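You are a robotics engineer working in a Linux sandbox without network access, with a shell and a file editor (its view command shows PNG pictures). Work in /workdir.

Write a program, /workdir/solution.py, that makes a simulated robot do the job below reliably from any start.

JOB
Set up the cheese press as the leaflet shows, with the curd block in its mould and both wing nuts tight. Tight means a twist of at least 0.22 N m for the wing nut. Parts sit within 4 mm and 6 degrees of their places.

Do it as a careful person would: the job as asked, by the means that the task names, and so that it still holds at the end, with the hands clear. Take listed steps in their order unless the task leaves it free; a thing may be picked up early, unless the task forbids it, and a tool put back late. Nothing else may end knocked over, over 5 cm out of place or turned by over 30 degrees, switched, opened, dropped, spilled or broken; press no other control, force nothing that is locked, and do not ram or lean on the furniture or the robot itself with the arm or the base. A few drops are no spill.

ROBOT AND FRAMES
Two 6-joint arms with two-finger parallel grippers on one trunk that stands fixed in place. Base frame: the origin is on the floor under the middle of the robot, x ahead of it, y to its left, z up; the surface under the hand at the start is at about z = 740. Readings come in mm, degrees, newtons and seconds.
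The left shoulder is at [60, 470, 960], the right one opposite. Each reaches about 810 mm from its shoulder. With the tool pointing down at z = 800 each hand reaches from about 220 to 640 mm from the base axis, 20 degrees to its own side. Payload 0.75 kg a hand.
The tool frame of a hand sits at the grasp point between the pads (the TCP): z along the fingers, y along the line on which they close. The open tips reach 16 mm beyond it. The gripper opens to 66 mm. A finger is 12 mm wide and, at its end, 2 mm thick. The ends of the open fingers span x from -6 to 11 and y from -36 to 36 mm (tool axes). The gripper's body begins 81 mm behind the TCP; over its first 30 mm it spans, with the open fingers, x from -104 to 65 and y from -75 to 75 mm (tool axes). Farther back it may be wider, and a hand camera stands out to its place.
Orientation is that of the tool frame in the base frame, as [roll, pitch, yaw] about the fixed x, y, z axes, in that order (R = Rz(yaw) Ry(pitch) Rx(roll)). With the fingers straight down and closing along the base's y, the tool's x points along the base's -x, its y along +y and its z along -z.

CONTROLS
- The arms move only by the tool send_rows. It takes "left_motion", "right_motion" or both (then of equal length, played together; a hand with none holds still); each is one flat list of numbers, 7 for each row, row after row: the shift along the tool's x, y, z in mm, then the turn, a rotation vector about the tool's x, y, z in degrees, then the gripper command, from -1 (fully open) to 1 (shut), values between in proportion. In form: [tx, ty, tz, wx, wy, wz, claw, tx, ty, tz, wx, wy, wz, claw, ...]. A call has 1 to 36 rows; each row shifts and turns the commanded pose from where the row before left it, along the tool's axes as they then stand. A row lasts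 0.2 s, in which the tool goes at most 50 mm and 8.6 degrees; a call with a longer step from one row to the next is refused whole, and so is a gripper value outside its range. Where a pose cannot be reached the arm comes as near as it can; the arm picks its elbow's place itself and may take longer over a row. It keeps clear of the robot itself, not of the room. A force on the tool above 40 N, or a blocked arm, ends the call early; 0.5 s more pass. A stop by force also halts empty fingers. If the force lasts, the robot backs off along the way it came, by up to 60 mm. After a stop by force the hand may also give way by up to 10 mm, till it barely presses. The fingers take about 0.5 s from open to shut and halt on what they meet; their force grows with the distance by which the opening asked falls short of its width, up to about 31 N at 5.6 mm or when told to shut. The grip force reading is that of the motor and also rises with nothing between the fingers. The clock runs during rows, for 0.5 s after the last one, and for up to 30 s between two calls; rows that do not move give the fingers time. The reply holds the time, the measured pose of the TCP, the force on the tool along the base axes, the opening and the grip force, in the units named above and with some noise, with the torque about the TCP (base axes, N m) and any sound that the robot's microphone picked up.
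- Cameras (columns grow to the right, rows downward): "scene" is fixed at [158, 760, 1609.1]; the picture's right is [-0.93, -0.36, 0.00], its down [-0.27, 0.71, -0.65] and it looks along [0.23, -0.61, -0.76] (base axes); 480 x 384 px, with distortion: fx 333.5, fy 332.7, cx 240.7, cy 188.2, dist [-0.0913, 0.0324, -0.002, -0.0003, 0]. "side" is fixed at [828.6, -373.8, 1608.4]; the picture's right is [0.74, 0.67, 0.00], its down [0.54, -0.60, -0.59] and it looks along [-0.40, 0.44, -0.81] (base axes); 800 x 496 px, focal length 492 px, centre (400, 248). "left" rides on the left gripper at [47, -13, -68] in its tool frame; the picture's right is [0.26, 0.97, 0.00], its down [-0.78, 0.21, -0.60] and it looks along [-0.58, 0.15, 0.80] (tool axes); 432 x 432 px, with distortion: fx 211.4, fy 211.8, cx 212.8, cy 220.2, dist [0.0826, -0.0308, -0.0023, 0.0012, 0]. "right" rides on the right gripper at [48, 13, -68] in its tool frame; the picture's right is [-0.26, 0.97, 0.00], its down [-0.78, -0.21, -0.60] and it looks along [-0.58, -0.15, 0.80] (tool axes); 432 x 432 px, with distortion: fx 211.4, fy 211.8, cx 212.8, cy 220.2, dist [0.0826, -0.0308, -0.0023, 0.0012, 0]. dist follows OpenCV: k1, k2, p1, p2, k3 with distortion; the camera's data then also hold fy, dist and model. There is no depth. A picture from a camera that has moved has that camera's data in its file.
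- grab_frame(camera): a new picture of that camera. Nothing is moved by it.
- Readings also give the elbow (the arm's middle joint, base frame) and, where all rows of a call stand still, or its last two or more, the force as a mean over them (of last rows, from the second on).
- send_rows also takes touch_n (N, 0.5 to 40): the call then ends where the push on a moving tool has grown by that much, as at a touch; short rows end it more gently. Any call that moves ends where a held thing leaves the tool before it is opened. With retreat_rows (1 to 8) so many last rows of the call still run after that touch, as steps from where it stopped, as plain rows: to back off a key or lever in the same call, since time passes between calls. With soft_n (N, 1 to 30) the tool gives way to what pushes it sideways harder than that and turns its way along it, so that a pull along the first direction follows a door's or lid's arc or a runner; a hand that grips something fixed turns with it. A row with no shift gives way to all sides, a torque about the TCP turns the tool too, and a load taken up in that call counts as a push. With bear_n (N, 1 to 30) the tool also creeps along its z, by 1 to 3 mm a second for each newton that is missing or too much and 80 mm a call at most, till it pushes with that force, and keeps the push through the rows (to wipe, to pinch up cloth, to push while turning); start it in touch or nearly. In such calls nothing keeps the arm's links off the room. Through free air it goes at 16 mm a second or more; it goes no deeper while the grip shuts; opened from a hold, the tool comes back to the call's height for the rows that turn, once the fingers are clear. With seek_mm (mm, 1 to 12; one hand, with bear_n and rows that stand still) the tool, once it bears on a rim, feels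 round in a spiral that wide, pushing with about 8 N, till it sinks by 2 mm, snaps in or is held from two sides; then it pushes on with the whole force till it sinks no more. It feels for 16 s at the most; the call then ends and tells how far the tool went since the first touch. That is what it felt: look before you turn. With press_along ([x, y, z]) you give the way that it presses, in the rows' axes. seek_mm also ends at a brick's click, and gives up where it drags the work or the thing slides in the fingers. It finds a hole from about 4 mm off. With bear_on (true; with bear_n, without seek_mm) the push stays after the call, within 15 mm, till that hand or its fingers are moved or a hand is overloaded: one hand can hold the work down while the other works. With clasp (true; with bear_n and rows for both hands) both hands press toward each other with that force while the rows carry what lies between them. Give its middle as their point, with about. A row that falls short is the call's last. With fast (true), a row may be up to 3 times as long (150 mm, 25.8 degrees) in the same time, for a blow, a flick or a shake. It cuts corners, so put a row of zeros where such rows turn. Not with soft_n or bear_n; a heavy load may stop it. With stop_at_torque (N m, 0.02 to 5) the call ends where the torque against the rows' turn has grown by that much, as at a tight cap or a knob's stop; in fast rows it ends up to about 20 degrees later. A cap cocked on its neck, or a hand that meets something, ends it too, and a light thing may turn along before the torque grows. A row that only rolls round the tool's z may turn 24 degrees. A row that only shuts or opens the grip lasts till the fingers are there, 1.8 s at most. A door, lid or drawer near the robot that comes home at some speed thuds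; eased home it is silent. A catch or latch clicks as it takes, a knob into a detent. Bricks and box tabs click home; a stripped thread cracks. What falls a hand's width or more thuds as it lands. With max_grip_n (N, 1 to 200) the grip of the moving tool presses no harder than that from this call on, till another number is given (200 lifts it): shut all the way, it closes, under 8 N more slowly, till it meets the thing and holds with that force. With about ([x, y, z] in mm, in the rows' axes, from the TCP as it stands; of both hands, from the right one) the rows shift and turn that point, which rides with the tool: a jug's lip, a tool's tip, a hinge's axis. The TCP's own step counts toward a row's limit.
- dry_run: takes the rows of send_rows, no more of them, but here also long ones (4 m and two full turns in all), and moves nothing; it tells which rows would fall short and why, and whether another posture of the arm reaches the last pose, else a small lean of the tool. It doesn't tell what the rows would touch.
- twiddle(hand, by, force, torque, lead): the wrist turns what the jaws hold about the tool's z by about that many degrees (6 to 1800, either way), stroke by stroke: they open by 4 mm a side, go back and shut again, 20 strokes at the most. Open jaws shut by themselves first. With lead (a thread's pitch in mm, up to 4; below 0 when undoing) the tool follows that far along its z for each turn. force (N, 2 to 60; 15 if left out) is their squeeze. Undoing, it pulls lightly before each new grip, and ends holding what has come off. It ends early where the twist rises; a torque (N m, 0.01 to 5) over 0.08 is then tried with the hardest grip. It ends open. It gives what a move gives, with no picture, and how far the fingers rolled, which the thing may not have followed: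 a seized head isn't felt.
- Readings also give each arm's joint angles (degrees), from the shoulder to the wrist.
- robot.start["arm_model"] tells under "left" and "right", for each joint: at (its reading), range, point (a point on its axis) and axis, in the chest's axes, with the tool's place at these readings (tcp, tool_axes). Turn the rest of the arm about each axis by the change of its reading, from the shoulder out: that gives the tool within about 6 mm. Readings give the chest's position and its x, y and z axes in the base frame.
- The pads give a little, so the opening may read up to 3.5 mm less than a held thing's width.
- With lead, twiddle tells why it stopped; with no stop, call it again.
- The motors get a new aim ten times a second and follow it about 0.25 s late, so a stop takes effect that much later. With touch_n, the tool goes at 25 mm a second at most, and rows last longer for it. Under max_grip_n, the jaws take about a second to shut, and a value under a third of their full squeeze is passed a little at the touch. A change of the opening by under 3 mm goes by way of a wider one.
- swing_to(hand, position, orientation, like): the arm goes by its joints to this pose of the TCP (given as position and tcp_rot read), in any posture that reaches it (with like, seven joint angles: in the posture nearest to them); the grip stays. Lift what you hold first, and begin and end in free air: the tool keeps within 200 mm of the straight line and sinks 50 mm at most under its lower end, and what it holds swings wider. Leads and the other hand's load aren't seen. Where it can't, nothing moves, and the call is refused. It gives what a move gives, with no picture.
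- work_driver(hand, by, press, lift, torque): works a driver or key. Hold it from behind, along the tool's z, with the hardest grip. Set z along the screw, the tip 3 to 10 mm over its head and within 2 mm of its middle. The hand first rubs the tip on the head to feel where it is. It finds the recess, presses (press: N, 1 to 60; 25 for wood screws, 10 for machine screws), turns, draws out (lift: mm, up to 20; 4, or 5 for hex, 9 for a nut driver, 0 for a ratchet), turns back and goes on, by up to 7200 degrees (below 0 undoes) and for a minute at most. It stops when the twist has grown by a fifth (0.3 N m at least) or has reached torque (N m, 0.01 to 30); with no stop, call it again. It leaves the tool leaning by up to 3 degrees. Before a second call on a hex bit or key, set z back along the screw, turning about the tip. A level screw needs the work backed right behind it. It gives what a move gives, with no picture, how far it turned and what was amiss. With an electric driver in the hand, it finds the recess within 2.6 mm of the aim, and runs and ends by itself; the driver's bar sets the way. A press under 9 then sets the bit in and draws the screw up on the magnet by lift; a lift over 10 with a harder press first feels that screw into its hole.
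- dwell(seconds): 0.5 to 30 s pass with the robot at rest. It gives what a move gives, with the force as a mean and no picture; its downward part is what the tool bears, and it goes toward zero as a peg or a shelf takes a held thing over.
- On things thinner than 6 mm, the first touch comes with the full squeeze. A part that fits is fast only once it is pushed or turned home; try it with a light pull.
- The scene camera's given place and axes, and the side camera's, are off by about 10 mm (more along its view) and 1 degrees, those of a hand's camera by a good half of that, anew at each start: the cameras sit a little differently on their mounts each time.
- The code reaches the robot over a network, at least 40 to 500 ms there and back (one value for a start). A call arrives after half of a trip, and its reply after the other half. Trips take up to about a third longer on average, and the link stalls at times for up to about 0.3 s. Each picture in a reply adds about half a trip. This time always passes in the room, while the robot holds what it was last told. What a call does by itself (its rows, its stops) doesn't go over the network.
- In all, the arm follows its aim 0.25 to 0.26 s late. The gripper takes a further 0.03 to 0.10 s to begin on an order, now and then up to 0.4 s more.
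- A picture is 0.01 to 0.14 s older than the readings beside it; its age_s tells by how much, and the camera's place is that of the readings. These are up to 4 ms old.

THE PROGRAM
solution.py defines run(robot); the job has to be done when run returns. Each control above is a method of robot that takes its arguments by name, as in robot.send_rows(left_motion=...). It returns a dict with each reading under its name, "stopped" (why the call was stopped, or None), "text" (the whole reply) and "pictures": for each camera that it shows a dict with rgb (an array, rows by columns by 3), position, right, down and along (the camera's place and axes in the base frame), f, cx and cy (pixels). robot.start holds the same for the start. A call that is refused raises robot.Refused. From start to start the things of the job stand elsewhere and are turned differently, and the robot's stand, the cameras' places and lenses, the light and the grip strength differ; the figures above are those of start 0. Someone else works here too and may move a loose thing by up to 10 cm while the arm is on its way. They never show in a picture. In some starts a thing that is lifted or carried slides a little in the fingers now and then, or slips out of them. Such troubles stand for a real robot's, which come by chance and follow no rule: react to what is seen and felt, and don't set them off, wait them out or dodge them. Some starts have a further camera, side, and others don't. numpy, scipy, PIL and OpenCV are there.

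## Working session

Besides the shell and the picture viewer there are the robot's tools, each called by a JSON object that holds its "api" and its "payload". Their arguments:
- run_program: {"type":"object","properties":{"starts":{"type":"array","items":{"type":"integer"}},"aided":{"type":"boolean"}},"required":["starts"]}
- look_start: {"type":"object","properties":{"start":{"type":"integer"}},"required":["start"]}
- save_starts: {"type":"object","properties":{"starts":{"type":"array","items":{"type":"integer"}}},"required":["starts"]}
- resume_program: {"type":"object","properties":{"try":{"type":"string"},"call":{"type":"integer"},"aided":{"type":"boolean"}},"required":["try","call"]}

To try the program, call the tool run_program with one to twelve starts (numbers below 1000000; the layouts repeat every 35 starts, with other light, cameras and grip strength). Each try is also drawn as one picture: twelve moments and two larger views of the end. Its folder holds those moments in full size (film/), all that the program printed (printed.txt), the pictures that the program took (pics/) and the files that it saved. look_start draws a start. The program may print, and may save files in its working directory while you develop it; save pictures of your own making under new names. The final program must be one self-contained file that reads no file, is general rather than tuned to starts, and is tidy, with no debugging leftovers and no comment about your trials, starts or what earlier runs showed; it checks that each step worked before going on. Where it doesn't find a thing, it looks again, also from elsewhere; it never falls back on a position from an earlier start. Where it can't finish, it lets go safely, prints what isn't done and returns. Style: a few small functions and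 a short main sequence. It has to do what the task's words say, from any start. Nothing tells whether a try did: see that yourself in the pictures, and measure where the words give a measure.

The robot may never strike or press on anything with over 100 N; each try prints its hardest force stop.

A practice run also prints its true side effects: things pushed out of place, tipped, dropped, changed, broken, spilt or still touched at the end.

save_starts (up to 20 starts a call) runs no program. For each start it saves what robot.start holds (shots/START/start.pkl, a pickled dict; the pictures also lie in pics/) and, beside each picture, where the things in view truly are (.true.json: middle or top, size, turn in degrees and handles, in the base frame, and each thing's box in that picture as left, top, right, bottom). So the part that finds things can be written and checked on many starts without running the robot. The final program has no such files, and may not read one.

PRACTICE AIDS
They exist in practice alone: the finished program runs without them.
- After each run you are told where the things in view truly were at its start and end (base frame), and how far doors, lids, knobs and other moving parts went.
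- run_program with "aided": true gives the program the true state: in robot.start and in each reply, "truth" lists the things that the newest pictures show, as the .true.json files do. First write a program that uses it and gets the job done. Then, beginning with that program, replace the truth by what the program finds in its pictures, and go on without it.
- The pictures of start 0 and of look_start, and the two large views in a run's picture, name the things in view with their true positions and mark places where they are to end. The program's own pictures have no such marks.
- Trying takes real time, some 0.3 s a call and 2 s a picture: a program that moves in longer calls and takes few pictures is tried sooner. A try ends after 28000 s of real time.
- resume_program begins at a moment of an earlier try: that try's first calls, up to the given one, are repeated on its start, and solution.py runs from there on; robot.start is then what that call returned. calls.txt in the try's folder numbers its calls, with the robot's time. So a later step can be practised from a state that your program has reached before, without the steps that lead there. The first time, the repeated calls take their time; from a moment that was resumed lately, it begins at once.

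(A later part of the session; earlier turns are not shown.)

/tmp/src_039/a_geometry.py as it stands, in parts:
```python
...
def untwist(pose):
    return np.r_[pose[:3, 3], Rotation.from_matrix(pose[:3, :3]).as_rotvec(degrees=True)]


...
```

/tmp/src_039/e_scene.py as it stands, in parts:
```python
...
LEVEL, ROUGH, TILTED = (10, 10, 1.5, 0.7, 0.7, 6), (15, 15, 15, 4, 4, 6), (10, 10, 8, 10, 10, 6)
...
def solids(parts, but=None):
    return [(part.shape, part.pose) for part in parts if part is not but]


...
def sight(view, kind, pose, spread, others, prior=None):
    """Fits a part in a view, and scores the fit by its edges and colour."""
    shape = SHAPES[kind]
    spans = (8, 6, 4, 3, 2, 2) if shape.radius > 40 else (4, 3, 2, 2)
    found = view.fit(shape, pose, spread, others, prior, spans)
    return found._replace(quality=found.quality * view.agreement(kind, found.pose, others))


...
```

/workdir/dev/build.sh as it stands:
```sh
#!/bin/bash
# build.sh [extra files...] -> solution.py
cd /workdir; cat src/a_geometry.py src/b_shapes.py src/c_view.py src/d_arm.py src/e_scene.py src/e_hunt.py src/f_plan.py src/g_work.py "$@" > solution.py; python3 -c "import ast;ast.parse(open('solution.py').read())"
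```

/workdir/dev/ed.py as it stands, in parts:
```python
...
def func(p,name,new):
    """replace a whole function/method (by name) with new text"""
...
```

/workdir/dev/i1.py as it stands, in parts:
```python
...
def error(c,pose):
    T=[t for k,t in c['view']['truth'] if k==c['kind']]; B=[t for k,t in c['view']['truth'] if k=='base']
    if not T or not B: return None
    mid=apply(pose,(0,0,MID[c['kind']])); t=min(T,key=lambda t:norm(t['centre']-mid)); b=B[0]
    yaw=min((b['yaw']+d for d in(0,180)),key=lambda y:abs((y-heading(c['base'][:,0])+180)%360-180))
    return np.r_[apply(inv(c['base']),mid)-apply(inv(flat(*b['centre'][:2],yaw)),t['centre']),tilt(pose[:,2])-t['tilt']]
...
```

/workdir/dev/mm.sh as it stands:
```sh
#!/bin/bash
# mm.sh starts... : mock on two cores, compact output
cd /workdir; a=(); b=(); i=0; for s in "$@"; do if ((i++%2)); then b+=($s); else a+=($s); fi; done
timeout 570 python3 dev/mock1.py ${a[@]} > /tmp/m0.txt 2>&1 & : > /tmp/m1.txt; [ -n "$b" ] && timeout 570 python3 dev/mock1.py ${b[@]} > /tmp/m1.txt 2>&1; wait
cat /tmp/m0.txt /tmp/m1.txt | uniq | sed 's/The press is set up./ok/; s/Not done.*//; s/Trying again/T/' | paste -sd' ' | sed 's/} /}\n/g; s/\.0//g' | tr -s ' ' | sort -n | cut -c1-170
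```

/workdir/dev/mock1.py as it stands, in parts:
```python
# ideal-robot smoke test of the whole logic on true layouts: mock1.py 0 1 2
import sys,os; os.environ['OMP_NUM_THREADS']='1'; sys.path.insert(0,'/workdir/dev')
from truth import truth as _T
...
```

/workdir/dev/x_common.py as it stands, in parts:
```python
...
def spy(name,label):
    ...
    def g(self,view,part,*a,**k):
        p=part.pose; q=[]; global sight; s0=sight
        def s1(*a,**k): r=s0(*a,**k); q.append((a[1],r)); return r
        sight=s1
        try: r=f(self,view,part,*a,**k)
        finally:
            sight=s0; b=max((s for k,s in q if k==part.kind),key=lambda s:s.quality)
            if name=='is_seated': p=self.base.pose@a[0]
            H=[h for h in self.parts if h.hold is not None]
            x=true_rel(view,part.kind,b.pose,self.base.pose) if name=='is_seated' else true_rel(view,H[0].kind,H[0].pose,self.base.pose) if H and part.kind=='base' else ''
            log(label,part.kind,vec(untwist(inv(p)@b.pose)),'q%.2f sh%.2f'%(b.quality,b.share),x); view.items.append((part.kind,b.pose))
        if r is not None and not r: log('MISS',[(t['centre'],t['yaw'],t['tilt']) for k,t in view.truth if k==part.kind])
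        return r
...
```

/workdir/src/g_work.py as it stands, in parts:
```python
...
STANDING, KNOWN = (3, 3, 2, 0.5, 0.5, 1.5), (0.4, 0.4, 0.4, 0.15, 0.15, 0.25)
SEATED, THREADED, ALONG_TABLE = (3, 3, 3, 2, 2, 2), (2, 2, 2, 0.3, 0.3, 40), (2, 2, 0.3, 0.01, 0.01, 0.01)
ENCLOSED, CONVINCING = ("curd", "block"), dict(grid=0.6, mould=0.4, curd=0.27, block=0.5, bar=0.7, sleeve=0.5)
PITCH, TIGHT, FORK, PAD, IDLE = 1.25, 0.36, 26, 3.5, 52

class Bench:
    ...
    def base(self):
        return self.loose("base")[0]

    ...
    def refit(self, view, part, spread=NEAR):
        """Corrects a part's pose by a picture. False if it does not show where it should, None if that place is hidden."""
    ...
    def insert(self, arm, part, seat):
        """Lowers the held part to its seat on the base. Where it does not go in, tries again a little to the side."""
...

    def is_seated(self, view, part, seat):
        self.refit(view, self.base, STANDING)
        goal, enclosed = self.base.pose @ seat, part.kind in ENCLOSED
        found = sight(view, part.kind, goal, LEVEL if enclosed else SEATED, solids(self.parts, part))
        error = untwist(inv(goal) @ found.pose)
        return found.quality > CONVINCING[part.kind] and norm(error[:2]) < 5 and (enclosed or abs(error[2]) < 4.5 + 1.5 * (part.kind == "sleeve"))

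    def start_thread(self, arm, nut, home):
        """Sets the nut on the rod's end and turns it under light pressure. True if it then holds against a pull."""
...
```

```bash
cd /workdir; cat src/e_scene.py src/e_hunt.py
```

```text
# ---------------------------------------------------------------- finding the parts

LEVEL, ROUGH, TILTED = (10, 10, 1.5, 0.7, 0.7, 6), (15, 15, 15, 4, 4, 6), (10, 10, 8, 10, 10, 6)
SCATTER = np.random.default_rng(0).normal(size=(48, 6)) * np.resize((1, 1, 0.4), (48, 1))


class Part:
    def __init__(self, kind, pose):
        self.kind, self.shape, self.pose = kind, SHAPES[kind], pose
        self.seat = self.hold = None
        self.sightings, self.failed, self.doubtful, self.missed = [], [], False, np.zeros(2)

    @property
    def spot(self):
        return self.pose[:2, 3]

    @property
    def upset(self):
        return tilt(self.pose[:, 2]) > 25


def solids(parts, but=None):
    return [(part.shape, part.pose) for part in parts if part is not but]


def gap(shape, pose, others):
    """The least distance from a shape to the others; below zero where they overlap."""
    least = 99.0
    for other, place in others:
        if norm(pose[:3, 3] - place[:3, 3]) < shape.radius + other.radius + 50:
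            relative = inv(place) @ pose
            least = min(least, other.distances(apply(relative, shape.probes)).min(),
                        shape.distances(apply(inv(relative), other.probes)).min())
    return least


def sight(view, kind, pose, spread, others, prior=None):
    """Fits a part in a view, and scores the fit by its edges and colour."""
    shape = SHAPES[kind]
    spans = (8, 6, 4, 3, 2, 2) if shape.radius > 40 else (4, 3, 2, 2)
    found = view.fit(shape, pose, spread, others, prior, spans)
    return found._replace(quality=found.quality * view.agreement(kind, found.pose, others))


def search(view, kind, pose, spread, others):
    """The best of several fits that start round about the pose."""
    best = sight(view, kind, pose, spread, others)
    for step in SCATTER[:12 if kind == "base" else None] * np.minimum(spread, SHAPES[kind].radius / 5 * np.repeat((1, 9), 3)):
        if best.quality > 0.5 + 0.15 * (kind != "base"):
            break
        best = max(best, sight(view, kind, best.pose @ twist(step), spread, others, pose), key=lambda found: found.quality)
    return best


def find(views, kind, known, count=1, spread=LEVEL):
    """The `count` best supported parts of a kind that lie on the table, clear of the known ones."""
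    others, seen = solids(known), []
    spread = np.maximum(spread, TILTED) if kind == "curd" else spread
    for view in views:
        taken = np.zeros(view.blind.shape, np.uint8)
        for part in known:
            taken |= cv2.dilate(view.silhouette(part.shape, part.pose), np.ones((3, 3)))
        in_front = [(part.shape, part.pose) for part in known if part.kind in ("base", "mould", "curd")]
        for guess in view.guesses(kind, TABLE + 6 * (kind == "curd"), taken, count + 2):
            found = sight(view, kind, guess, spread, in_front)
            if found.quality > 0.27 and found.share > 0.2 and (taken & view.mask(kind) == 0).any():
                seen.append((view, found))
    parts = []
    while seen and len(parts) < count:
        weights = np.array([(s.quality - 0.15) * s.share for _, s in seen])
        spots = np.array([s.pose[:2, 3] for _, s in seen])
        distances = norm(spots[:, None] - spots, axis=2)
        near = distances < 12 + 3 * spread[2] * (kind != "curd") + SHAPES[kind].radius / 15
        best = (near @ weights + weights).argmax()
        part = Part(kind, seen[best][1].pose)
        closest = {seen[i][0]: seen[i][1] for i in np.argsort(weights) if near[best, i]}
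        if gap(part.shape, part.pose, others + solids(parts)) > -10 and not behind_leaflet(part.pose, known):
            part.sightings = [(view, inv(view.pose) @ s.pose, s.information) for view, s in closest.items() if s.share > 0.4 or kind == "leaflet"]
            parts.append(part)
        seen = [s for s, distance in zip(seen, distances[best]) if distance > 15]
    return parts


def behind_leaflet(pose, known):
    places = [apply(inv(other.pose), pose[:3, 3]) for other in known if other.kind == "leaflet"]
    return any(abs(x) < 230 and y > -96 for x, y, _ in places)


def calibrate(arms, parts):
    """Finds the joint offsets with which all sightings of each part agree and the parts lie flat on the table."""
    size = 6 * (len(arms) + len(parts))
    for tolerance in (60, 20, 8, 4, 3, 3):
        matrix, pull = np.zeros((size, size)), np.zeros(size)
        matrix[:12, :12], pull[:12] = np.eye(12) / 9, -np.concatenate([arm.offset for arm in arms]) / 9
        for i, part in enumerate(parts):
            own = np.arange(6) + 6 * (len(arms) + i)
            level = flat(*part.spot, heading(part.pose[:, 0]))
            stiffness = np.array((99, 99, 10, 15, 15, 99) if part.kind in ("curd", "leaflet") else (99, 99, 0.4, 0.2, 0.2, 99)) ** -2.0
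            matrix[own, own] += stiffness
            pull[own] -= stiffness * untwist(inv(level) @ part.pose)
            for view, local, information in part.sightings:
                arm = view.arm
                poses = [arm.true_pose(view.joints + nudge) @ arm.mount @ local for nudge in np.eye(7, 6, -1) * 0.01]
                half_turn = turn("z", 0 if poses[0][:3, 0] @ part.pose[:3, 0] > 0 else 180)
                errors = np.array([untwist(inv(pose) @ part.pose @ half_turn) for pose in poses])
                slopes = np.zeros((6, size))
                slopes[:, np.arange(6) + 6 * arms.index(arm)] = (errors[1:] - errors[0]).T * 100
                slopes[:, own] = np.kron(np.eye(2), half_turn[:3, :3])
                weight = inv(2 * inv(information + 1e-4 * np.eye(6)) + np.diag(np.repeat((0.7, 0.25), 3) ** 2))
                weight /= 1 + errors[0] @ weight @ errors[0] / tolerance ** 2
                matrix += slopes.T @ weight @ slopes
                pull -= slopes.T @ weight @ errors[0]
        steps = np.linalg.solve(matrix, pull).reshape(-1, 6)
        for arm, step in zip(arms, steps):
            arm.offset += step
        for part, step in zip(parts, steps[len(arms):]):
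            part.pose = part.pose @ twist(step)


# ---------------------------------------------------------------- finding a part that may lie anyhow

PLATFORM = Shape([box(60, 1300, 0, 92, 145)], step=40), shift(z=TABLE)
RODLESS = Shape([solid for solid in SHAPES["base"].solids if solid[:, 2].max() < ROD_TOP], step=9)


def clues(view, kind, others):
    """Per pixel: the doubled direction of edges that no known part accounts for, and whether the colour is the part's."""
    dx, dy = [cv2.Sobel(view.features, cv2.CV_32F, *order, scale=1 / 8) for order in ((1, 0), (0, 1))]
    colour = view.mask(kind)
    fresh = cv2.dilate(colour, np.ones((5, 5))) & (cv2.dilate(view.blind, np.ones((5, 5))) == 0)
    for shape, pose in others:
        for pixel in view.outline(shape, pose, [other for other in others if other[1] is not pose])[1].round().astype(int):
            cv2.circle(fresh, pixel.tolist(), 2, 0, -1)
        if shape in (SHAPES["leaflet"], PLATFORM[0]):
            fresh[cv2.dilate(view.silhouette(shape, pose), np.ones((7, 7))) > 0] = 0
    weight = fresh / ((dx ** 2 + dy ** 2).sum(2) + 0.05 ** 2)
    return np.dstack([(dx ** 2 - dy ** 2).sum(2) * weight, 2 * (dx * dy).sum(2) * weight, (colour - 0.5) * (1 - view.blind) / 4]).astype(np.float32)


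def rate(shape, poses, maps):
    """How well the shape's outline follows the clues of all views, for each of many poses."""
    index = np.linspace(0, len(shape.points) - 1, 70).astype(int)
    points, tangents, left, right = [values[index] @ poses[:, :3, :3].transpose(0, 2, 1)
                                     for values in (shape.points, shape.tangents, shape.left, shape.right)]
    points, total = points + poses[:, None, :3, 3], 0
    for view, clue in maps.items():
        facing = sum(((view.pose[:3, 3] - points) * side).sum(2) > 0 for side in (left, right))
        pixels = view.project(points)
        u, v = (view.project(points + tangents) - pixels).transpose(2, 0, 1)
        cos, sin, _ = sample(clue, pixels).transpose(2, 0, 1)
        edge = ((v * v - u * u) * cos - 2 * u * v * sin) / (u * u + v * v + 1e-9)
        colour = sample(clue, view.project(points - 1.5 * (left + right)))[..., 2]
        weights = np.array((0, 1, 0.4))[facing] * np.hypot(u, v)
        total += (weights * (edge + colour)).sum(1) / (weights.sum(1) + 1e-9)
    return total / len(maps)


def overlaps(shape, poses, others):
    """How deep the shape reaches into the others, for each of many poses."""
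    probes, depths = shape.probes[np.linspace(0, len(shape.probes) - 1, 30).astype(int)], np.zeros(len(poses))
    for other, place in others:
        near = other.distances(apply(inv(place), poses[:, :3, 3])) < shape.radius
        local = inv(place) @ poses[near]
        points = probes @ local[:, :3, :3].transpose(0, 2, 1) + local[:, None, :3, 3]
        depths[near] = np.maximum(depths[near], -other.distances(points.reshape(-1, 3)).reshape(-1, 30).min(1))
    return depths


def bottoms(shape, poses):
    """How far above the table the shape ends."""
    return (poses[..., 2, :3] @ shape.corners.T).min(-1) + poses[..., 2, 3] - TABLE


def nudged(shape, poses, steps):
    """The poses, shifted and turned about the shape's middle by steps in the base's axes."""
    poses, middles = poses.copy(), poses[:, :3] @ (*shape.middle, 1)
    poses[:, :3, :3] = Rotation.from_rotvec(steps[:, 3:], degrees=True).as_matrix() @ poses[:, :3, :3]
    poses[:, :3, 3] = middles + steps[:, :3] - poses[:, :3, :3] @ shape.middle
    return poses


def rested(shape, pose):
    """The pose tipped onto its lowest face, and set on the table if that is near."""
    down = min(shape.faces @ pose[:3, :3].T, key=lambda normal: normal[2])
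    pose = nudged(shape, pose[None], np.r_[0, 0, 0, np.cross(down, (0, 0, -1)) * tilt(-down) / (norm(down[:2]) + 1e-9)][None])[0]
    return shift(z=-bottoms(shape, pose) * (bottoms(shape, pose) < 10)) @ pose


def draw_lots(weights, count):
    return np.random.choice(weights.size, count, p=weights.ravel() / weights.sum(dtype=float))


def strew(shape, maps, others, raised):
    """Poses on one of the shape's faces, thickest where the views agree on clues: on the table, or raised near other things."""
    heat = {view: cv2.GaussianBlur(norm(clue[..., :2], axis=2), (0, 0), 2 + shape.radius / 8) * (clue[..., 2] > 0) + 1e-9 for view, clue in maps.items()}
    attitudes = np.array([turn("y", -tilt(-down)) @ turn("z", -heading(-down)) @ shift(*-shape.middle) for down in shape.faces])
    count = 18000 // len(maps) * len(maps)
    poses = nudged(shape, attitudes[draw_lots(shape.areas, count)], np.random.random((count, 1)) * (0, 0, 0, 0, 0, 360))
    z = raised * np.random.choice((30, 70, 170), count) * np.random.random(count) - bottoms(shape, poses)
    spots = np.vstack([view.ground(np.c_[np.unravel_index(draw_lots(heat[view], len(heights)), heat[view].shape)[::-1]], heights)
                       for view, heights in zip(maps, z.reshape(len(maps), -1, 1))])
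    poses[:, :3, 3] += np.c_[spots[:, :2], z]
    room = np.min([other.distances(apply(inv(place), spots)) for other, place in others], axis=0)
    possible = (spots[:, 0] > 150) & (spots[:, 0] < 860) & (abs(spots[:, 1]) < 650) & (room < shape.radius / 2 + 10 if raised else room > 3)
    votes = sum(np.sqrt(sample(heat[view], view.project(spots[None]))[0]) for view in maps) ** 3
    return poses[np.unique(draw_lots(votes * (possible + 1e-9), 8000))]


def jumble(shape, seats):
    """Poses of a part that has fallen on or into its seat."""
    poses = np.repeat(seats, 4000 // len(seats), axis=0)
    steps = np.random.normal(size=(len(poses), 6)) * (5, 10, 0, 50, 10, 6) * np.random.random((len(poses), 1)) ** 0.5
    steps[:, 2] = np.random.uniform(-3, 42, len(poses))
    return nudged(shape, poses, (steps.reshape(-1, 2, 3) @ seats[0][:3, :3].T).reshape(-1, 6))


def softened(maps, mm):
    sigmas = [mm * view.focal[0] / max(view.pose[2, 3] - TABLE - 20, 100) for view in maps]
    return {view: cv2.GaussianBlur(clue, (0, 0), sigma) * np.float32((sigma, sigma, 1)) for (view, clue), sigma in zip(maps.items(), sigmas)}


def distinct(shape, poses):
    kept = []
    for pose in poses:
        if all(shape.distances(apply(inv(other) @ pose, shape.corners)).max() > 4 for other in kept):
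            kept.append(pose)
    return kept


def climb(shape, poses, maps, others, free):
    """Lets the best poses wander towards ever sharper clues, along the table or freely, and returns a few distinct ones."""
    for count, rounds, grain in ((800, 0, 1), (120, 0, 1), (60, 10, 1), (30, 15, 0.7), (20, 20, 0.5), (20, 20, 0.3)):
        mm = max(grain * (2.5 + shape.radius / 20), 1.5)
        trials, scores, soft = poses, np.full(len(poses), -np.inf), softened(maps, mm)
        sizes = mm * np.repeat((0.6, 40 / shape.corners[:, 1:].max()), 3) * (1, 1, free, free, free, 1)
        for _ in range(rounds + 1):
            rated = rate(shape, trials, soft) - 0.03 * np.maximum(overlaps(shape, trials, others if count < 800 else []) - 2, 0)
            poses[rated > scores], scores = trials[rated > scores], np.maximum(rated, scores)
            trials = nudged(shape, poses, np.random.normal(size=(len(poses), 6)) * sizes)
            trials[:, 2, 3] -= np.minimum(bottoms(shape, trials), 0)
        poses = poses[np.argsort(-scores)[:count]]
    return distinct(shape, poses)[:3]


def examine(views, kind, pose, others, lying):
    """Fits a pose to all views in turn, and scores it by edges and colour."""
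    shape = SHAPES[kind]
    for spans, view in product(((4, 3), (3, 2), (2,)), views):
        pose = view.fit(shape, rested(shape, pose) if lying else pose, (2, 2, 2, 3, 3, 3), others, spans=spans).pose
    pose = rested(shape, pose) if lying else pose
    seen = {view: view.fit(shape, pose, np.full(6, 0.7), others, spans=(3, 2)) for view in views}
    score = sum(found.quality * found.share * max(view.agreement(kind, found.pose, others), 0) ** 0.5 for view, found in seen.items())
    return score / (sum(found.share for found in seen.values()) + 0.6), pose


def hunt(views, part, known, seats, hints):
    """Scores and poses for a part in any attitude, the best first. They count for less where it would not stay."""
    shape, others, found = part.shape, solids(known) + [PLATFORM], []
    firm = [(RODLESS if other is SHAPES["base"] else other, pose) for other, pose in others]
    alike = solids(other for other in known if other.kind in ("leaflet", part.kind))
    maps = {view: clues(view, part.kind, others) for view in views}
    free = [*hints, *climb(shape, strew(shape, maps, others, True), maps, firm, True), *climb(shape, jumble(shape, seats), maps, firm, True)]
    level = [*seats, *climb(shape, strew(shape, maps, others, False), maps, firm, False), *(rested(shape, pose) for pose in free)]
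    for lying, poses in ((True, level), (False, free)):
        for score, pose in (examine(views, part.kind, pose, others, lying) for pose in distinct(shape, poses)):
            hovering = 0 if lying and bottoms(shape, pose) < 1 else min(gap(shape, pose, others), 12)
            flaws = np.array((-gap(shape, pose, firm), -bottoms(shape, pose), hovering, 18 - gap(shape, pose, alike)))
            score += 0.3 * rate(shape, pose[None], softened(maps, 2))[0] - 0.06 * (not lying) - 0.03 * np.maximum(flaws - 3, 0).sum()
            found.append((score - behind_leaflet(pose, known), pose))
    return sorted(found, key=lambda pair: -pair[0])
```

View /workdir/runs/040_start51/film.png

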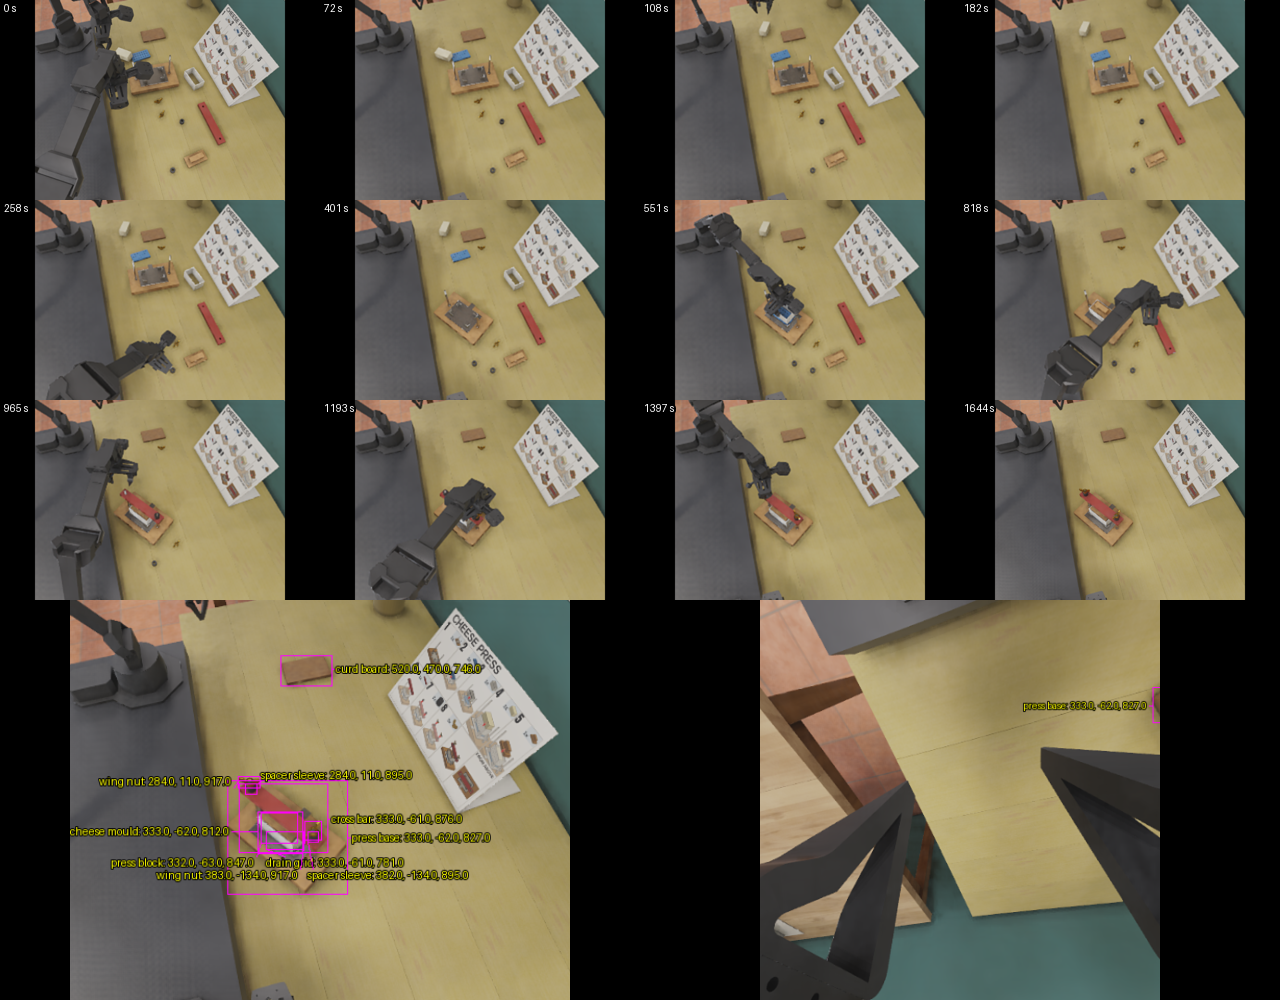

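```bash
cd /workdir; python3 - <<'E'
import sys; sys.path.insert(0,'/workdir/dev'); from ed import *
func('g_work','is_seated','''
    def is_seated(self, view, part, seat):
        self.refit(view, self.base, STANDING)
        goal = self.base.pose @ seat
        found = sight(view, part.kind, goal, LEVEL if part.kind in ENCLOSED else SEATED, solids(self.parts, part))
        error, (quality, height) = untwist(inv(goal) @ found.pose), CHECKS[part.kind]
        return found.quality > quality and norm(error[:2]) < 5 and abs(error[2]) < height
''')
sub('g_work','''ENCLOSED, CONVINCING = ("curd", "block"), dict(grid=0.6, mould=0.4, curd=0.27, block=0.5, bar=0.7, sleeve=0.5)
''','''ENCLOSED = ("curd", "block")
# How well a seated part has to fit the picture, and by how much its height may seem off.
CHECKS = {"grid": (0.6, 4.5), "mould": (0.4, 4.5), "curd": (0.27, 20), "block": (0.5, 20), "bar": (0.7, 4.5), "sleeve": (0.5, 9)}
''')
E
dev/build.sh; dev/mm.sh 0 7; dev/build.sh dev/x_common.py
```

```text
0 ok calls 561 sim 780 cpu 18 picks 11 tows 2 pulls 0 {}
7 ok calls 652 sim 863 cpu 23 picks 14 tows 2 pulls 1 {'curd hits grid': 37}
```

{"api": "run_program", "payload": {"starts": [106,108,110,111,113,114,115,116,119,120,125,128], "aided": true}}

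```text
start 106: the program ran to its end; ended at 1416 s after 740 calls; force stops 0; side effects: none; picture: runs/041_start106/film.png
truly, at the start (base frame, mm): press base middle [516.0, 17.0, 827.0], turned 63.0 degrees; drain grid middle [602.0, 253.0, 746.0], turned 87.0 degrees; cheese mould middle [338.0, 112.0, 765.0], turned 94.0 degrees; curd block middle [474.0, 330.0, 769.0], turned -45.0 degrees; press block middle [348.0, -283.0, 760.0], turned 33.0 degrees; cross bar middle [537.0, -326.0, 749.0], turned 80.0 degrees; spacer sleeve middle [390.0, -416.0, 750.0], turned 94.0 degrees; spacer sleeve middle [670.0, -278.0, 750.0], turned -102.0 degrees; wing nut middle [283.0, -3.0, 752.0], turned 107.0 degrees; wing nut middle [315.0, -151.0, 752.0], turned 104.0 degrees
truly, at the end (base frame, mm): press base middle [329.0, -51.0, 827.0], turned 126.0 degrees; drain grid middle [328.0, -50.0, 781.0], turned 126.0 degrees; cheese mould middle [329.0, -50.0, 812.0], turned -54.0 degrees; curd block middle [328.0, -49.0, 807.0], turned -54.0 degrees; press block middle [329.0, -51.0, 847.0], turned 127.0 degrees; cross bar middle [329.0, -52.0, 876.0], turned -54.0 degrees; spacer sleeve middle [381.0, -122.0, 895.0], turned -18.0 degrees; spacer sleeve middle [277.0, 20.0, 895.0], turned -65.0 degrees; wing nut middle [382.0, -122.0, 917.0], turned -132.0 degrees; wing nut middle [277.0, 20.0, 917.0], turned 103.0 degrees; curd board middle [525.0, 400.0, 746.0], turned -85.0 degrees
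Trying again: the mould does not show where it was.
The press is set up.

start 108: the program ran to its end; ended at 1189 s after 785 calls; force stops 0; side effects: none; picture: runs/041_start108/film.png
truly, at the start (base frame, mm): press base middle [537.0, 21.0, 827.0], turned 97.0 degrees; drain grid middle [303.0, 96.0, 746.0], turned 120.0 degrees; cheese mould middle [472.0, 255.0, 765.0], turned 68.0 degrees; curd block middle [571.0, 462.0, 766.0], turned 162.0 degrees; press block middle [412.0, -317.0, 760.0], turned -6.0 degrees; cross bar middle [542.0, -196.0, 749.0], turned 172.0 degrees; spacer sleeve middle [285.0, -221.0, 750.0], turned -63.0 degrees; spacer sleeve middle [593.0, -279.0, 750.0], turned -113.0 degrees; wing nut middle [384.0, -26.0, 752.0], turned 124.0 degrees; wing nut middle [283.0, -139.0, 752.0], turned 137.0 degrees
truly, at the end (base frame, mm): press base middle [329.0, -48.0, 827.0], turned 129.0 degrees; drain grid middle [328.0, -47.0, 781.0], turned 129.0 degrees; cheese mould middle [328.0, -48.0, 812.0], turned -51.0 degrees; curd block middle [329.0, -48.0, 807.0], turned -51.0 degrees; press block middle [328.0, -49.0, 847.0], turned 129.0 degrees; cross bar middle [329.0, -48.0, 876.0], turned -51.0 degrees; spacer sleeve middle [384.0, -116.0, 895.0], turned -60.0 degrees; spacer sleeve middle [273.0, 20.0, 895.0], turned -136.0 degrees; wing nut middle [274.0, 21.0, 917.0], turned 118.0 degrees; wing nut middle [384.0, -116.0, 917.0], turned 48.0 degrees; curd board middle [512.0, 383.0, 746.0], turned -83.0 degrees
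Trying again: the nut has shifted in the fingers.
The press is set up.

start 110: the program ran to its end; ended at 1237 s after 754 calls; force stops 0; side effects: none; picture: runs/041_start110/film.png
truly, at the start (base frame, mm): press base middle [321.0, 78.0, 827.0], turned -11.0 degrees; drain grid middle [524.0, 239.0, 746.0], turned 78.0 degrees; cheese mould middle [393.0, 336.0, 765.0], turned -63.0 degrees; curd block middle [588.0, 407.0, 772.0], turned 105.0 degrees; press block middle [377.0, -127.0, 760.0], turned -92.0 degrees; cross bar middle [406.0, -370.0, 749.0], turned 8.0 degrees; spacer sleeve middle [510.0, 41.0, 750.0], turned 100.0 degrees; spacer sleeve middle [458.0, -227.0, 750.0], turned 140.0 degrees; wing nut middle [522.0, 87.0, 752.0], turned -177.0 degrees; wing nut middle [460.0, -119.0, 752.0], turned 152.0 degrees; curd board middle [552.0, 429.0, 746.0], turned -58.0 degrees; leaflet middle [754.0, 116.0, 873.0], turned -89.0 degrees
truly, at the end (base frame, mm): press base middle [340.0, -54.0, 827.0], turned -52.0 degrees; drain grid middle [339.0, -54.0, 781.0], turned -52.0 degrees; cheese mould middle [339.0, -55.0, 812.0], turned -52.0 degrees; curd block middle [340.0, -55.0, 807.0], turned -52.0 degrees; press block middle [340.0, -54.0, 847.0], turned -52.0 degrees; cross bar middle [339.0, -55.0, 876.0], turned 128.0 degrees; spacer sleeve middle [286.0, 15.0, 895.0], turned 109.0 degrees; spacer sleeve middle [394.0, -124.0, 895.0], turned -124.0 degrees; wing nut middle [286.0, 15.0, 917.0], turned 170.0 degrees; wing nut middle [394.0, -124.0, 917.0], turned 38.0 degrees; curd board middle [552.0, 429.0, 746.0], turned -58.0 degrees
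Trying again: the block does not show where it was.
Trying again: the arm was held up.
The press is set up.

start 111: the program ran to its end; ended at 1426 s after 900 calls; force stops 0; side effects: none; picture: runs/041_start111/film.png
truly, at the start (base frame, mm): press base middle [400.0, -73.0, 827.0], turned 2.0 degrees; drain grid middle [473.0, 87.0, 746.0], turned -141.0 degrees; cheese mould middle [409.0, 237.0, 765.0], turned 111.0 degrees; curd block middle [591.0, 313.0, 760.0], turned 36.0 degrees; press block middle [333.0, 95.0, 760.0], turned -47.0 degrees; cross bar middle [684.0, -293.0, 749.0], turned -12.0 degrees; spacer sleeve middle [409.0, -324.0, 750.0], turned 98.0 degrees; spacer sleeve middle [278.0, -221.0, 750.0], turned -66.0 degrees; wing nut middle [579.0, -185.0, 752.0], turned -148.0 degrees; wing nut middle [456.0, -255.0, 752.0], turned 115.0 degrees
truly, at the end (base frame, mm): press base middle [332.0, -56.0, 827.0], turned -48.0 degrees; drain grid middle [333.0, -56.0, 781.0], turned 131.0 degrees; cheese mould middle [333.0, -56.0, 812.0], turned 132.0 degrees; curd block middle [332.0, -56.0, 807.0], turned -49.0 degrees; press block middle [333.0, -56.0, 847.0], turned 131.0 degrees; cross bar middle [332.0, -57.0, 876.0], turned -49.0 degrees; spacer sleeve middle [273.0, 9.0, 895.0], turned 179.0 degrees; spacer sleeve middle [390.0, -122.0, 895.0], turned -31.0 degrees; wing nut middle [274.0, 10.0, 917.0], turned -64.0 degrees; wing nut middle [390.0, -122.0, 917.0], turned 44.0 degrees; curd board middle [470.0, 420.0, 746.0], turned -90.0 degrees
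Trying again: the part has left the fingers.
Trying again: the curd has moved.
The press is set up.

start 113: the program ran to its end; ended at 500 s after 281 calls; force stops 0; side effects: none; picture: runs/041_start113/film.png
truly, at the start (base frame, mm): press base middle [401.0, -17.0, 827.0], turned -50.0 degrees; drain grid middle [636.0, 206.0, 746.0], turned 10.0 degrees; cheese mould middle [389.0, 223.0, 765.0], turned -177.0 degrees; curd block middle [434.0, 375.0, 772.0], turned -174.0 degrees; press block middle [526.0, -240.0, 760.0], turned -12.0 degrees; cross bar middle [653.0, -451.0, 749.0], turned 74.0 degrees; spacer sleeve middle [630.0, -281.0, 750.0], turned 105.0 degrees; spacer sleeve middle [416.0, -260.0, 750.0], turned 116.0 degrees; wing nut middle [597.0, -20.0, 752.0], turned 59.0 degrees; wing nut middle [267.0, -309.0, 752.0], turned 76.0 degrees
truly, at the end (base frame, mm): press base middle [343.0, -49.0, 827.0], turned -50.0 degrees; drain grid middle [343.0, -48.0, 781.0], turned -50.0 degrees; cheese mould middle [343.0, -48.0, 812.0], turned 130.0 degrees; curd block middle [341.0, -42.0, 830.0], turned 130.0 degrees; press block middle [526.0, -240.0, 760.0], turned -12.0 degrees; cross bar middle [653.0, -451.0, 749.0], turned 74.0 degrees; spacer sleeve middle [630.0, -281.0, 750.0], turned 105.0 degrees; spacer sleeve middle [416.0, -260.0, 750.0], turned 116.0 degrees; wing nut middle [597.0, -20.0, 752.0], turned 59.0 degrees; wing nut middle [267.0, -309.0, 752.0], turned 76.0 degrees; curd board middle [457.0, 338.0, 746.0], turned -73.0 degrees
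Trying again: the fingertips have met the mould.
Trying again: the curd was not caught.
Gave up: the curd is out of reach. Not done: fit the curd, fit the block, fit the bar, fit the right sleeve, fit the left sleeve, screw on the right nut, screw on the left nut, tighten the left nut, tighten the right nut, check the left nut, check the right nut.

start 114: the program ran to its end; ended at 1042 s after 703 calls; force stops 0; side effects: none; picture: runs/041_start114/film.png
truly, at the start (base frame, mm): press base middle [428.0, -19.0, 827.0], turned -44.0 degrees; drain grid middle [547.0, 215.0, 746.0], turned -112.0 degrees; cheese mould middle [417.0, 257.0, 765.0], turned 10.0 degrees; curd block middle [545.0, 205.0, 772.0], turned -139.0 degrees; press block middle [449.0, -232.0, 760.0], turned -87.0 degrees; cross bar middle [414.0, -475.0, 749.0], turned 131.0 degrees; spacer sleeve middle [607.0, -57.0, 750.0], turned 118.0 degrees; spacer sleeve middle [388.0, -206.0, 750.0], turned -129.0 degrees; wing nut middle [561.0, -252.0, 752.0], turned 10.0 degrees; wing nut middle [316.0, -233.0, 752.0], turned 12.0 degrees
truly, at the end (base frame, mm): press base middle [340.0, -51.0, 827.0], turned -53.0 degrees; drain grid middle [340.0, -51.0, 781.0], turned -53.0 degrees; cheese mould middle [340.0, -51.0, 812.0], turned -53.0 degrees; curd block middle [340.0, -48.0, 807.0], turned 128.0 degrees; press block middle [339.0, -52.0, 847.0], turned -52.0 degrees; cross bar middle [340.0, -50.0, 876.0], turned 127.0 degrees; spacer sleeve middle [286.0, 19.0, 895.0], turned 153.0 degrees; spacer sleeve middle [393.0, -121.0, 895.0], turned 127.0 degrees; wing nut middle [287.0, 19.0, 917.0], turned 102.0 degrees; wing nut middle [394.0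, -120.0, 917.0], turned 36.0 degrees; curd board middle [470.0, 370.0, 746.0], turned -90.0 degrees
The press is set up.

start 115: the program ran to its end; ended at 1317 s after 814 calls; force stops 0; side effects: none; picture: runs/041_start115/film.png
truly, at the start (base frame, mm): press base middle [397.0, 43.0, 827.0], turned 70.0 degrees; drain grid middle [605.0, 319.0, 746.0], turned -166.0 degrees; cheese mould middle [423.0, 265.0, 765.0], turned 14.0 degrees; curd block middle [477.0, 406.0, 772.0], turned 62.0 degrees; press block middle [332.0, -240.0, 760.0], turned -119.0 degrees; cross bar middle [611.0, 55.0, 749.0], turned 56.0 degrees; spacer sleeve middle [510.0, -225.0, 750.0], turned 157.0 degrees; spacer sleeve middle [659.0, -129.0, 750.0], turned 92.0 degrees; wing nut middle [561.0, -308.0, 752.0], turned 179.0 degrees; wing nut middle [455.0, -211.0, 752.0], turned 40.0 degrees
truly, at the end (base frame, mm): press base middle [343.0, -40.0, 827.0], turned 128.0 degrees; drain grid middle [344.0, -39.0, 781.0], turned 128.0 degrees; cheese mould middle [343.0, -38.0, 812.0], turned 128.0 degrees; curd block middle [344.0, -37.0, 807.0], turned 127.0 degrees; press block middle [343.0, -38.0, 847.0], turned -52.0 degrees; cross bar middle [343.0, -40.0, 876.0], turned -53.0 degrees; spacer sleeve middle [396.0, -110.0, 895.0], turned -108.0 degrees; spacer sleeve middle [289.0, 30.0, 895.0], turned -76.0 degrees; wing nut middle [396.0, -109.0, 917.0], turned 45.0 degrees; wing nut middle [289.0, 30.0, 917.0], turned 115.0 degrees; curd board middle [426.0, 428.0, 746.0], turned -84.0 degrees
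Trying again: the part has left the fingers.
Trying again: the base does not show where it was.
Trying again: the arm was held up.
The press is set up.

start 116: the program ran to its end; ended at 1268 s after 749 calls; force stops 0; side effects: none; picture: runs/041_start116/film.png
truly, at the start (base frame, mm): press base middle [460.0, -61.0, 827.0], turned -155.0 degrees; drain grid middle [533.0, 165.0, 746.0], turned -60.0 degrees; cheese mould middle [386.0, 116.0, 765.0], turned 179.0 degrees; curd block middle [344.0, 339.0, 770.0], turned 120.0 degrees; press block middle [351.0, -347.0, 760.0], turned 81.0 degrees; cross bar middle [532.0, -322.0, 749.0], turned -91.0 degrees; spacer sleeve middle [332.0, -492.0, 750.0], turned -103.0 degrees; spacer sleeve middle [467.0, -430.0, 750.0], turned -116.0 degrees; wing nut middle [448.0, -368.0, 752.0], turned 33.0 degrees; wing nut middle [593.0, -357.0, 752.0], turned 37.0 degrees; curd board middle [364.0, 276.0, 746.0], turned -104.0 degrees
truly, at the end (base frame, mm): press base middle [338.0, -49.0, 827.0], turned 127.0 degrees; drain grid middle [338.0, -48.0, 781.0], turned -53.0 degrees; cheese mould middle [337.0, -49.0, 812.0], turned -53.0 degrees; curd block middle [336.0, -50.0, 807.0], turned -53.0 degrees; press block middle [338.0, -50.0, 847.0], turned -54.0 degrees; cross bar middle [337.0, -50.0, 876.0], turned 127.0 degrees; spacer sleeve middle [391.0, -119.0, 895.0], turned 88.0 degrees; spacer sleeve middle [285.0, 22.0, 895.0], turned 98.0 degrees; wing nut middle [285.0, 22.0, 917.0], turned -103.0 degrees; wing nut middle [391.0, -119.0, 917.0], turned -140.0 degrees; curd board middle [364.0, 276.0, 746.0], turned -104.0 degrees
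The press is set up.

start 119: the program ran to its end; ended at 1123 s after 775 calls; force stops 0; side effects: none; picture: runs/041_start119/film.png
truly, at the start (base frame, mm): press base middle [488.0, 51.0, 827.0], turned -166.0 degrees; drain grid middle [562.0, 267.0, 746.0], turned -51.0 degrees; cheese mould middle [249.0, 113.0, 765.0], turned -81.0 degrees; curd block middle [382.0, 493.0, 760.0], turned 56.0 degrees; press block middle [430.0, -159.0, 760.0], turned -42.0 degrees; cross bar middle [594.0, -241.0, 749.0], turned -95.0 degrees; spacer sleeve middle [527.0, -354.0, 750.0], turned -101.0 degrees; spacer sleeve middle [331.0, -282.0, 750.0], turned 80.0 degrees; wing nut middle [312.0, -213.0, 752.0], turned 130.0 degrees; wing nut middle [468.0, -264.0, 752.0], turned -66.0 degrees; curd board middle [367.0, 398.0, 746.0], turned -105.0 degrees
truly, at the end (base frame, mm): press base middle [342.0, -44.0, 827.0], turned 126.0 degrees; drain grid middle [342.0, -45.0, 781.0], turned -54.0 degrees; cheese mould middle [342.0, -45.0, 812.0], turned 126.0 degrees; curd block middle [341.0, -42.0, 807.0], turned -54.0 degrees; press block middle [341.0, -45.0, 847.0], turned -54.0 degrees; cross bar middle [342.0, -45.0, 876.0], turned 126.0 degrees; spacer sleeve middle [290.0, 27.0, 895.0], turned 176.0 degrees; spacer sleeve middle [393.0, -116.0, 895.0], turned -132.0 degrees; wing nut middle [290.0, 27.0, 917.0], turned -69.0 degrees; wing nut middle [394.0, -115.0, 917.0], turned 36.0 degrees; curd board middle [367.0, 398.0, 746.0], turned -105.0 degrees
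The press is set up.

start 120: the program ran to its end; ended at 1269 s after 677 calls; force stops 0; side effects: none; picture: runs/041_start120/film.png
truly, at the start (base frame, mm): press base middle [489.0, 44.0, 827.0], turned -92.0 degrees; drain grid middle [521.0, 254.0, 746.0], turned 100.0 degrees; cheese mould middle [246.0, 191.0, 765.0], turned -34.0 degrees; curd block middle [552.0, 492.0, 766.0], turned 99.0 degrees; press block middle [231.0, -116.0, 760.0], turned -122.0 degrees; cross bar middle [578.0, -199.0, 749.0], turned 5.0 degrees; spacer sleeve middle [440.0, -399.0, 750.0], turned 180.0 degrees; spacer sleeve middle [330.0, -304.0, 750.0], turned 36.0 degrees; wing nut middle [293.0, -5.0, 752.0], turned 139.0 degrees; wing nut middle [499.0, -398.0, 752.0], turned 20.0 degrees; leaflet middle [720.0, 135.0, 873.0], turned -99.0 degrees; curd board middle [462.0, 434.0, 746.0], turned -94.0 degrees
truly, at the end (base frame, mm): press base middle [332.0, -83.0, 827.0], turned -64.0 degrees; drain grid middle [333.0, -84.0, 781.0], turned -64.0 degrees; cheese mould middle [333.0, -84.0, 812.0], turned -64.0 degrees; curd block middle [335.0, -82.0, 807.0], turned 116.0 degrees; press block middle [333.0, -85.0, 847.0], turned -63.0 degrees; cross bar middle [333.0, -83.0, 876.0], turned -64.0 degrees; spacer sleeve middle [370.0, -162.0, 895.0], turned -177.0 degrees; spacer sleeve middle [293.0, -4.0, 895.0], turned 71.0 degrees; wing nut middle [390.0, -248.0, 752.0], turned -146.0 degrees; wing nut middle [371.0, -162.0, 924.0], turned -14.0 degrees; curd board middle [462.0, 434.0, 746.0], turned -94.0 degrees
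Trying again: the part has left the fingers.
Trying again: the arm was held up.
Trying again: the arm was held up.
Trying again: the part has left the fingers.
Trying again: the part has left the fingers.
Trying again: the part has left the fingers.
Trying again: the arm was held up.
Trying again: the part has left the fingers.
Trying again: the part has left the fingers.
Trying again: the part has left the fingers.
Trying again: the arm was held up.
Trying again: the part has left the fingers.
Trying again: the part has left the fingers.
Gave up: the part has left the fingers. Not done: screw on the right nut, screw on the left nut, tighten the left nut, tighten the right nut, check the left nut, check the right nut.

start 125: the program ran to its end; ended at 1474 s after 909 calls; force stops 0; side effects: none; picture: runs/041_start125/film.png
truly, at the start (base frame, mm): press base middle [521.0, 40.0, 827.0], turned -86.0 degrees; drain grid middle [589.0, 242.0, 746.0], turned 168.0 degrees; cheese mould middle [317.0, 120.0, 765.0], turned -46.0 degrees; curd block middle [519.0, 403.0, 772.0], turned 10.0 degrees; press block middle [640.0, -294.0, 760.0], turned 121.0 degrees; cross bar middle [501.0, -152.0, 749.0], turned -165.0 degrees; spacer sleeve middle [402.0, -319.0, 750.0], turned 96.0 degrees; spacer sleeve middle [361.0, -325.0, 750.0], turned 170.0 degrees; wing nut middle [260.0, -134.0, 752.0], turned 56.0 degrees; wing nut middle [369.0, 7.0, 752.0], turned 8.0 degrees
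truly, at the end (base frame, mm): press base middle [335.0, -57.0, 827.0], turned -54.0 degrees; drain grid middle [336.0, -57.0, 781.0], turned 126.0 degrees; cheese mould middle [334.0, -57.0, 812.0], turned -54.0 degrees; curd block middle [336.0, -58.0, 807.0], turned -55.0 degrees; press block middle [336.0, -58.0, 847.0], turned 125.0 degrees; cross bar middle [335.0, -58.0, 876.0], turned -54.0 degrees; spacer sleeve middle [387.0, -129.0, 895.0], turned 103.0 degrees; spacer sleeve middle [283.0, 13.0, 895.0], turned 155.0 degrees; wing nut middle [283.0, 14.0, 917.0], turned 82.0 degrees; wing nut middle [387.0, -128.0, 917.0], turned 10.0 degrees; curd board middle [560.0, 387.0, 746.0], turned -102.0 degrees
Trying again: the part has left the fingers.
Trying again: the nut does not show where it was.
Trying again: the curd has shifted in the fingers.
The press is set up.

start 128: the program ran to its end; ended at 1206 s after 721 calls; force stops 0; side effects: none; picture: runs/041_start128/film.png
truly, at the start (base frame, mm): press base middle [377.0, 25.0, 827.0], turned -4.0 degrees; drain grid middle [606.0, 128.0, 746.0], turned 90.0 degrees; cheese mould middle [442.0, 261.0, 765.0], turned -25.0 degrees; curd block middle [666.0, 450.0, 768.0], turned 154.0 degrees; press block middle [382.0, -142.0, 760.0], turned -44.0 degrees; cross bar middle [649.0, -171.0, 749.0], turned -93.0 degrees; spacer sleeve middle [575.0, -122.0, 750.0], turned -18.0 degrees; spacer sleeve middle [539.0, -63.0, 750.0], turned 86.0 degrees; wing nut middle [496.0, -259.0, 752.0], turned 30.0 degrees; wing nut middle [440.0, -319.0, 752.0], turned 139.0 degrees
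truly, at the end (base frame, mm): press base middle [335.0, -54.0, 827.0], turned -46.0 degrees; drain grid middle [335.0, -53.0, 781.0], turned 134.0 degrees; cheese mould middle [335.0, -55.0, 812.0], turned -46.0 degrees; curd block middle [335.0, -55.0, 807.0], turned 134.0 degrees; press block middle [334.0, -54.0, 847.0], turned 134.0 degrees; cross bar middle [334.0, -54.0, 876.0], turned 134.0 degrees; spacer sleeve middle [396.0, -117.0, 895.0], turned -3.0 degrees; spacer sleeve middle [275.0, 10.0, 895.0], turned 43.0 degrees; wing nut middle [396.0, -117.0, 917.0], turned -135.0 degrees; wing nut middle [274.0, 10.0, 917.0], turned -45.0 degrees
Trying again: the grid does not show where it was.
Trying again: the arm was held up.
The press is set up.
```

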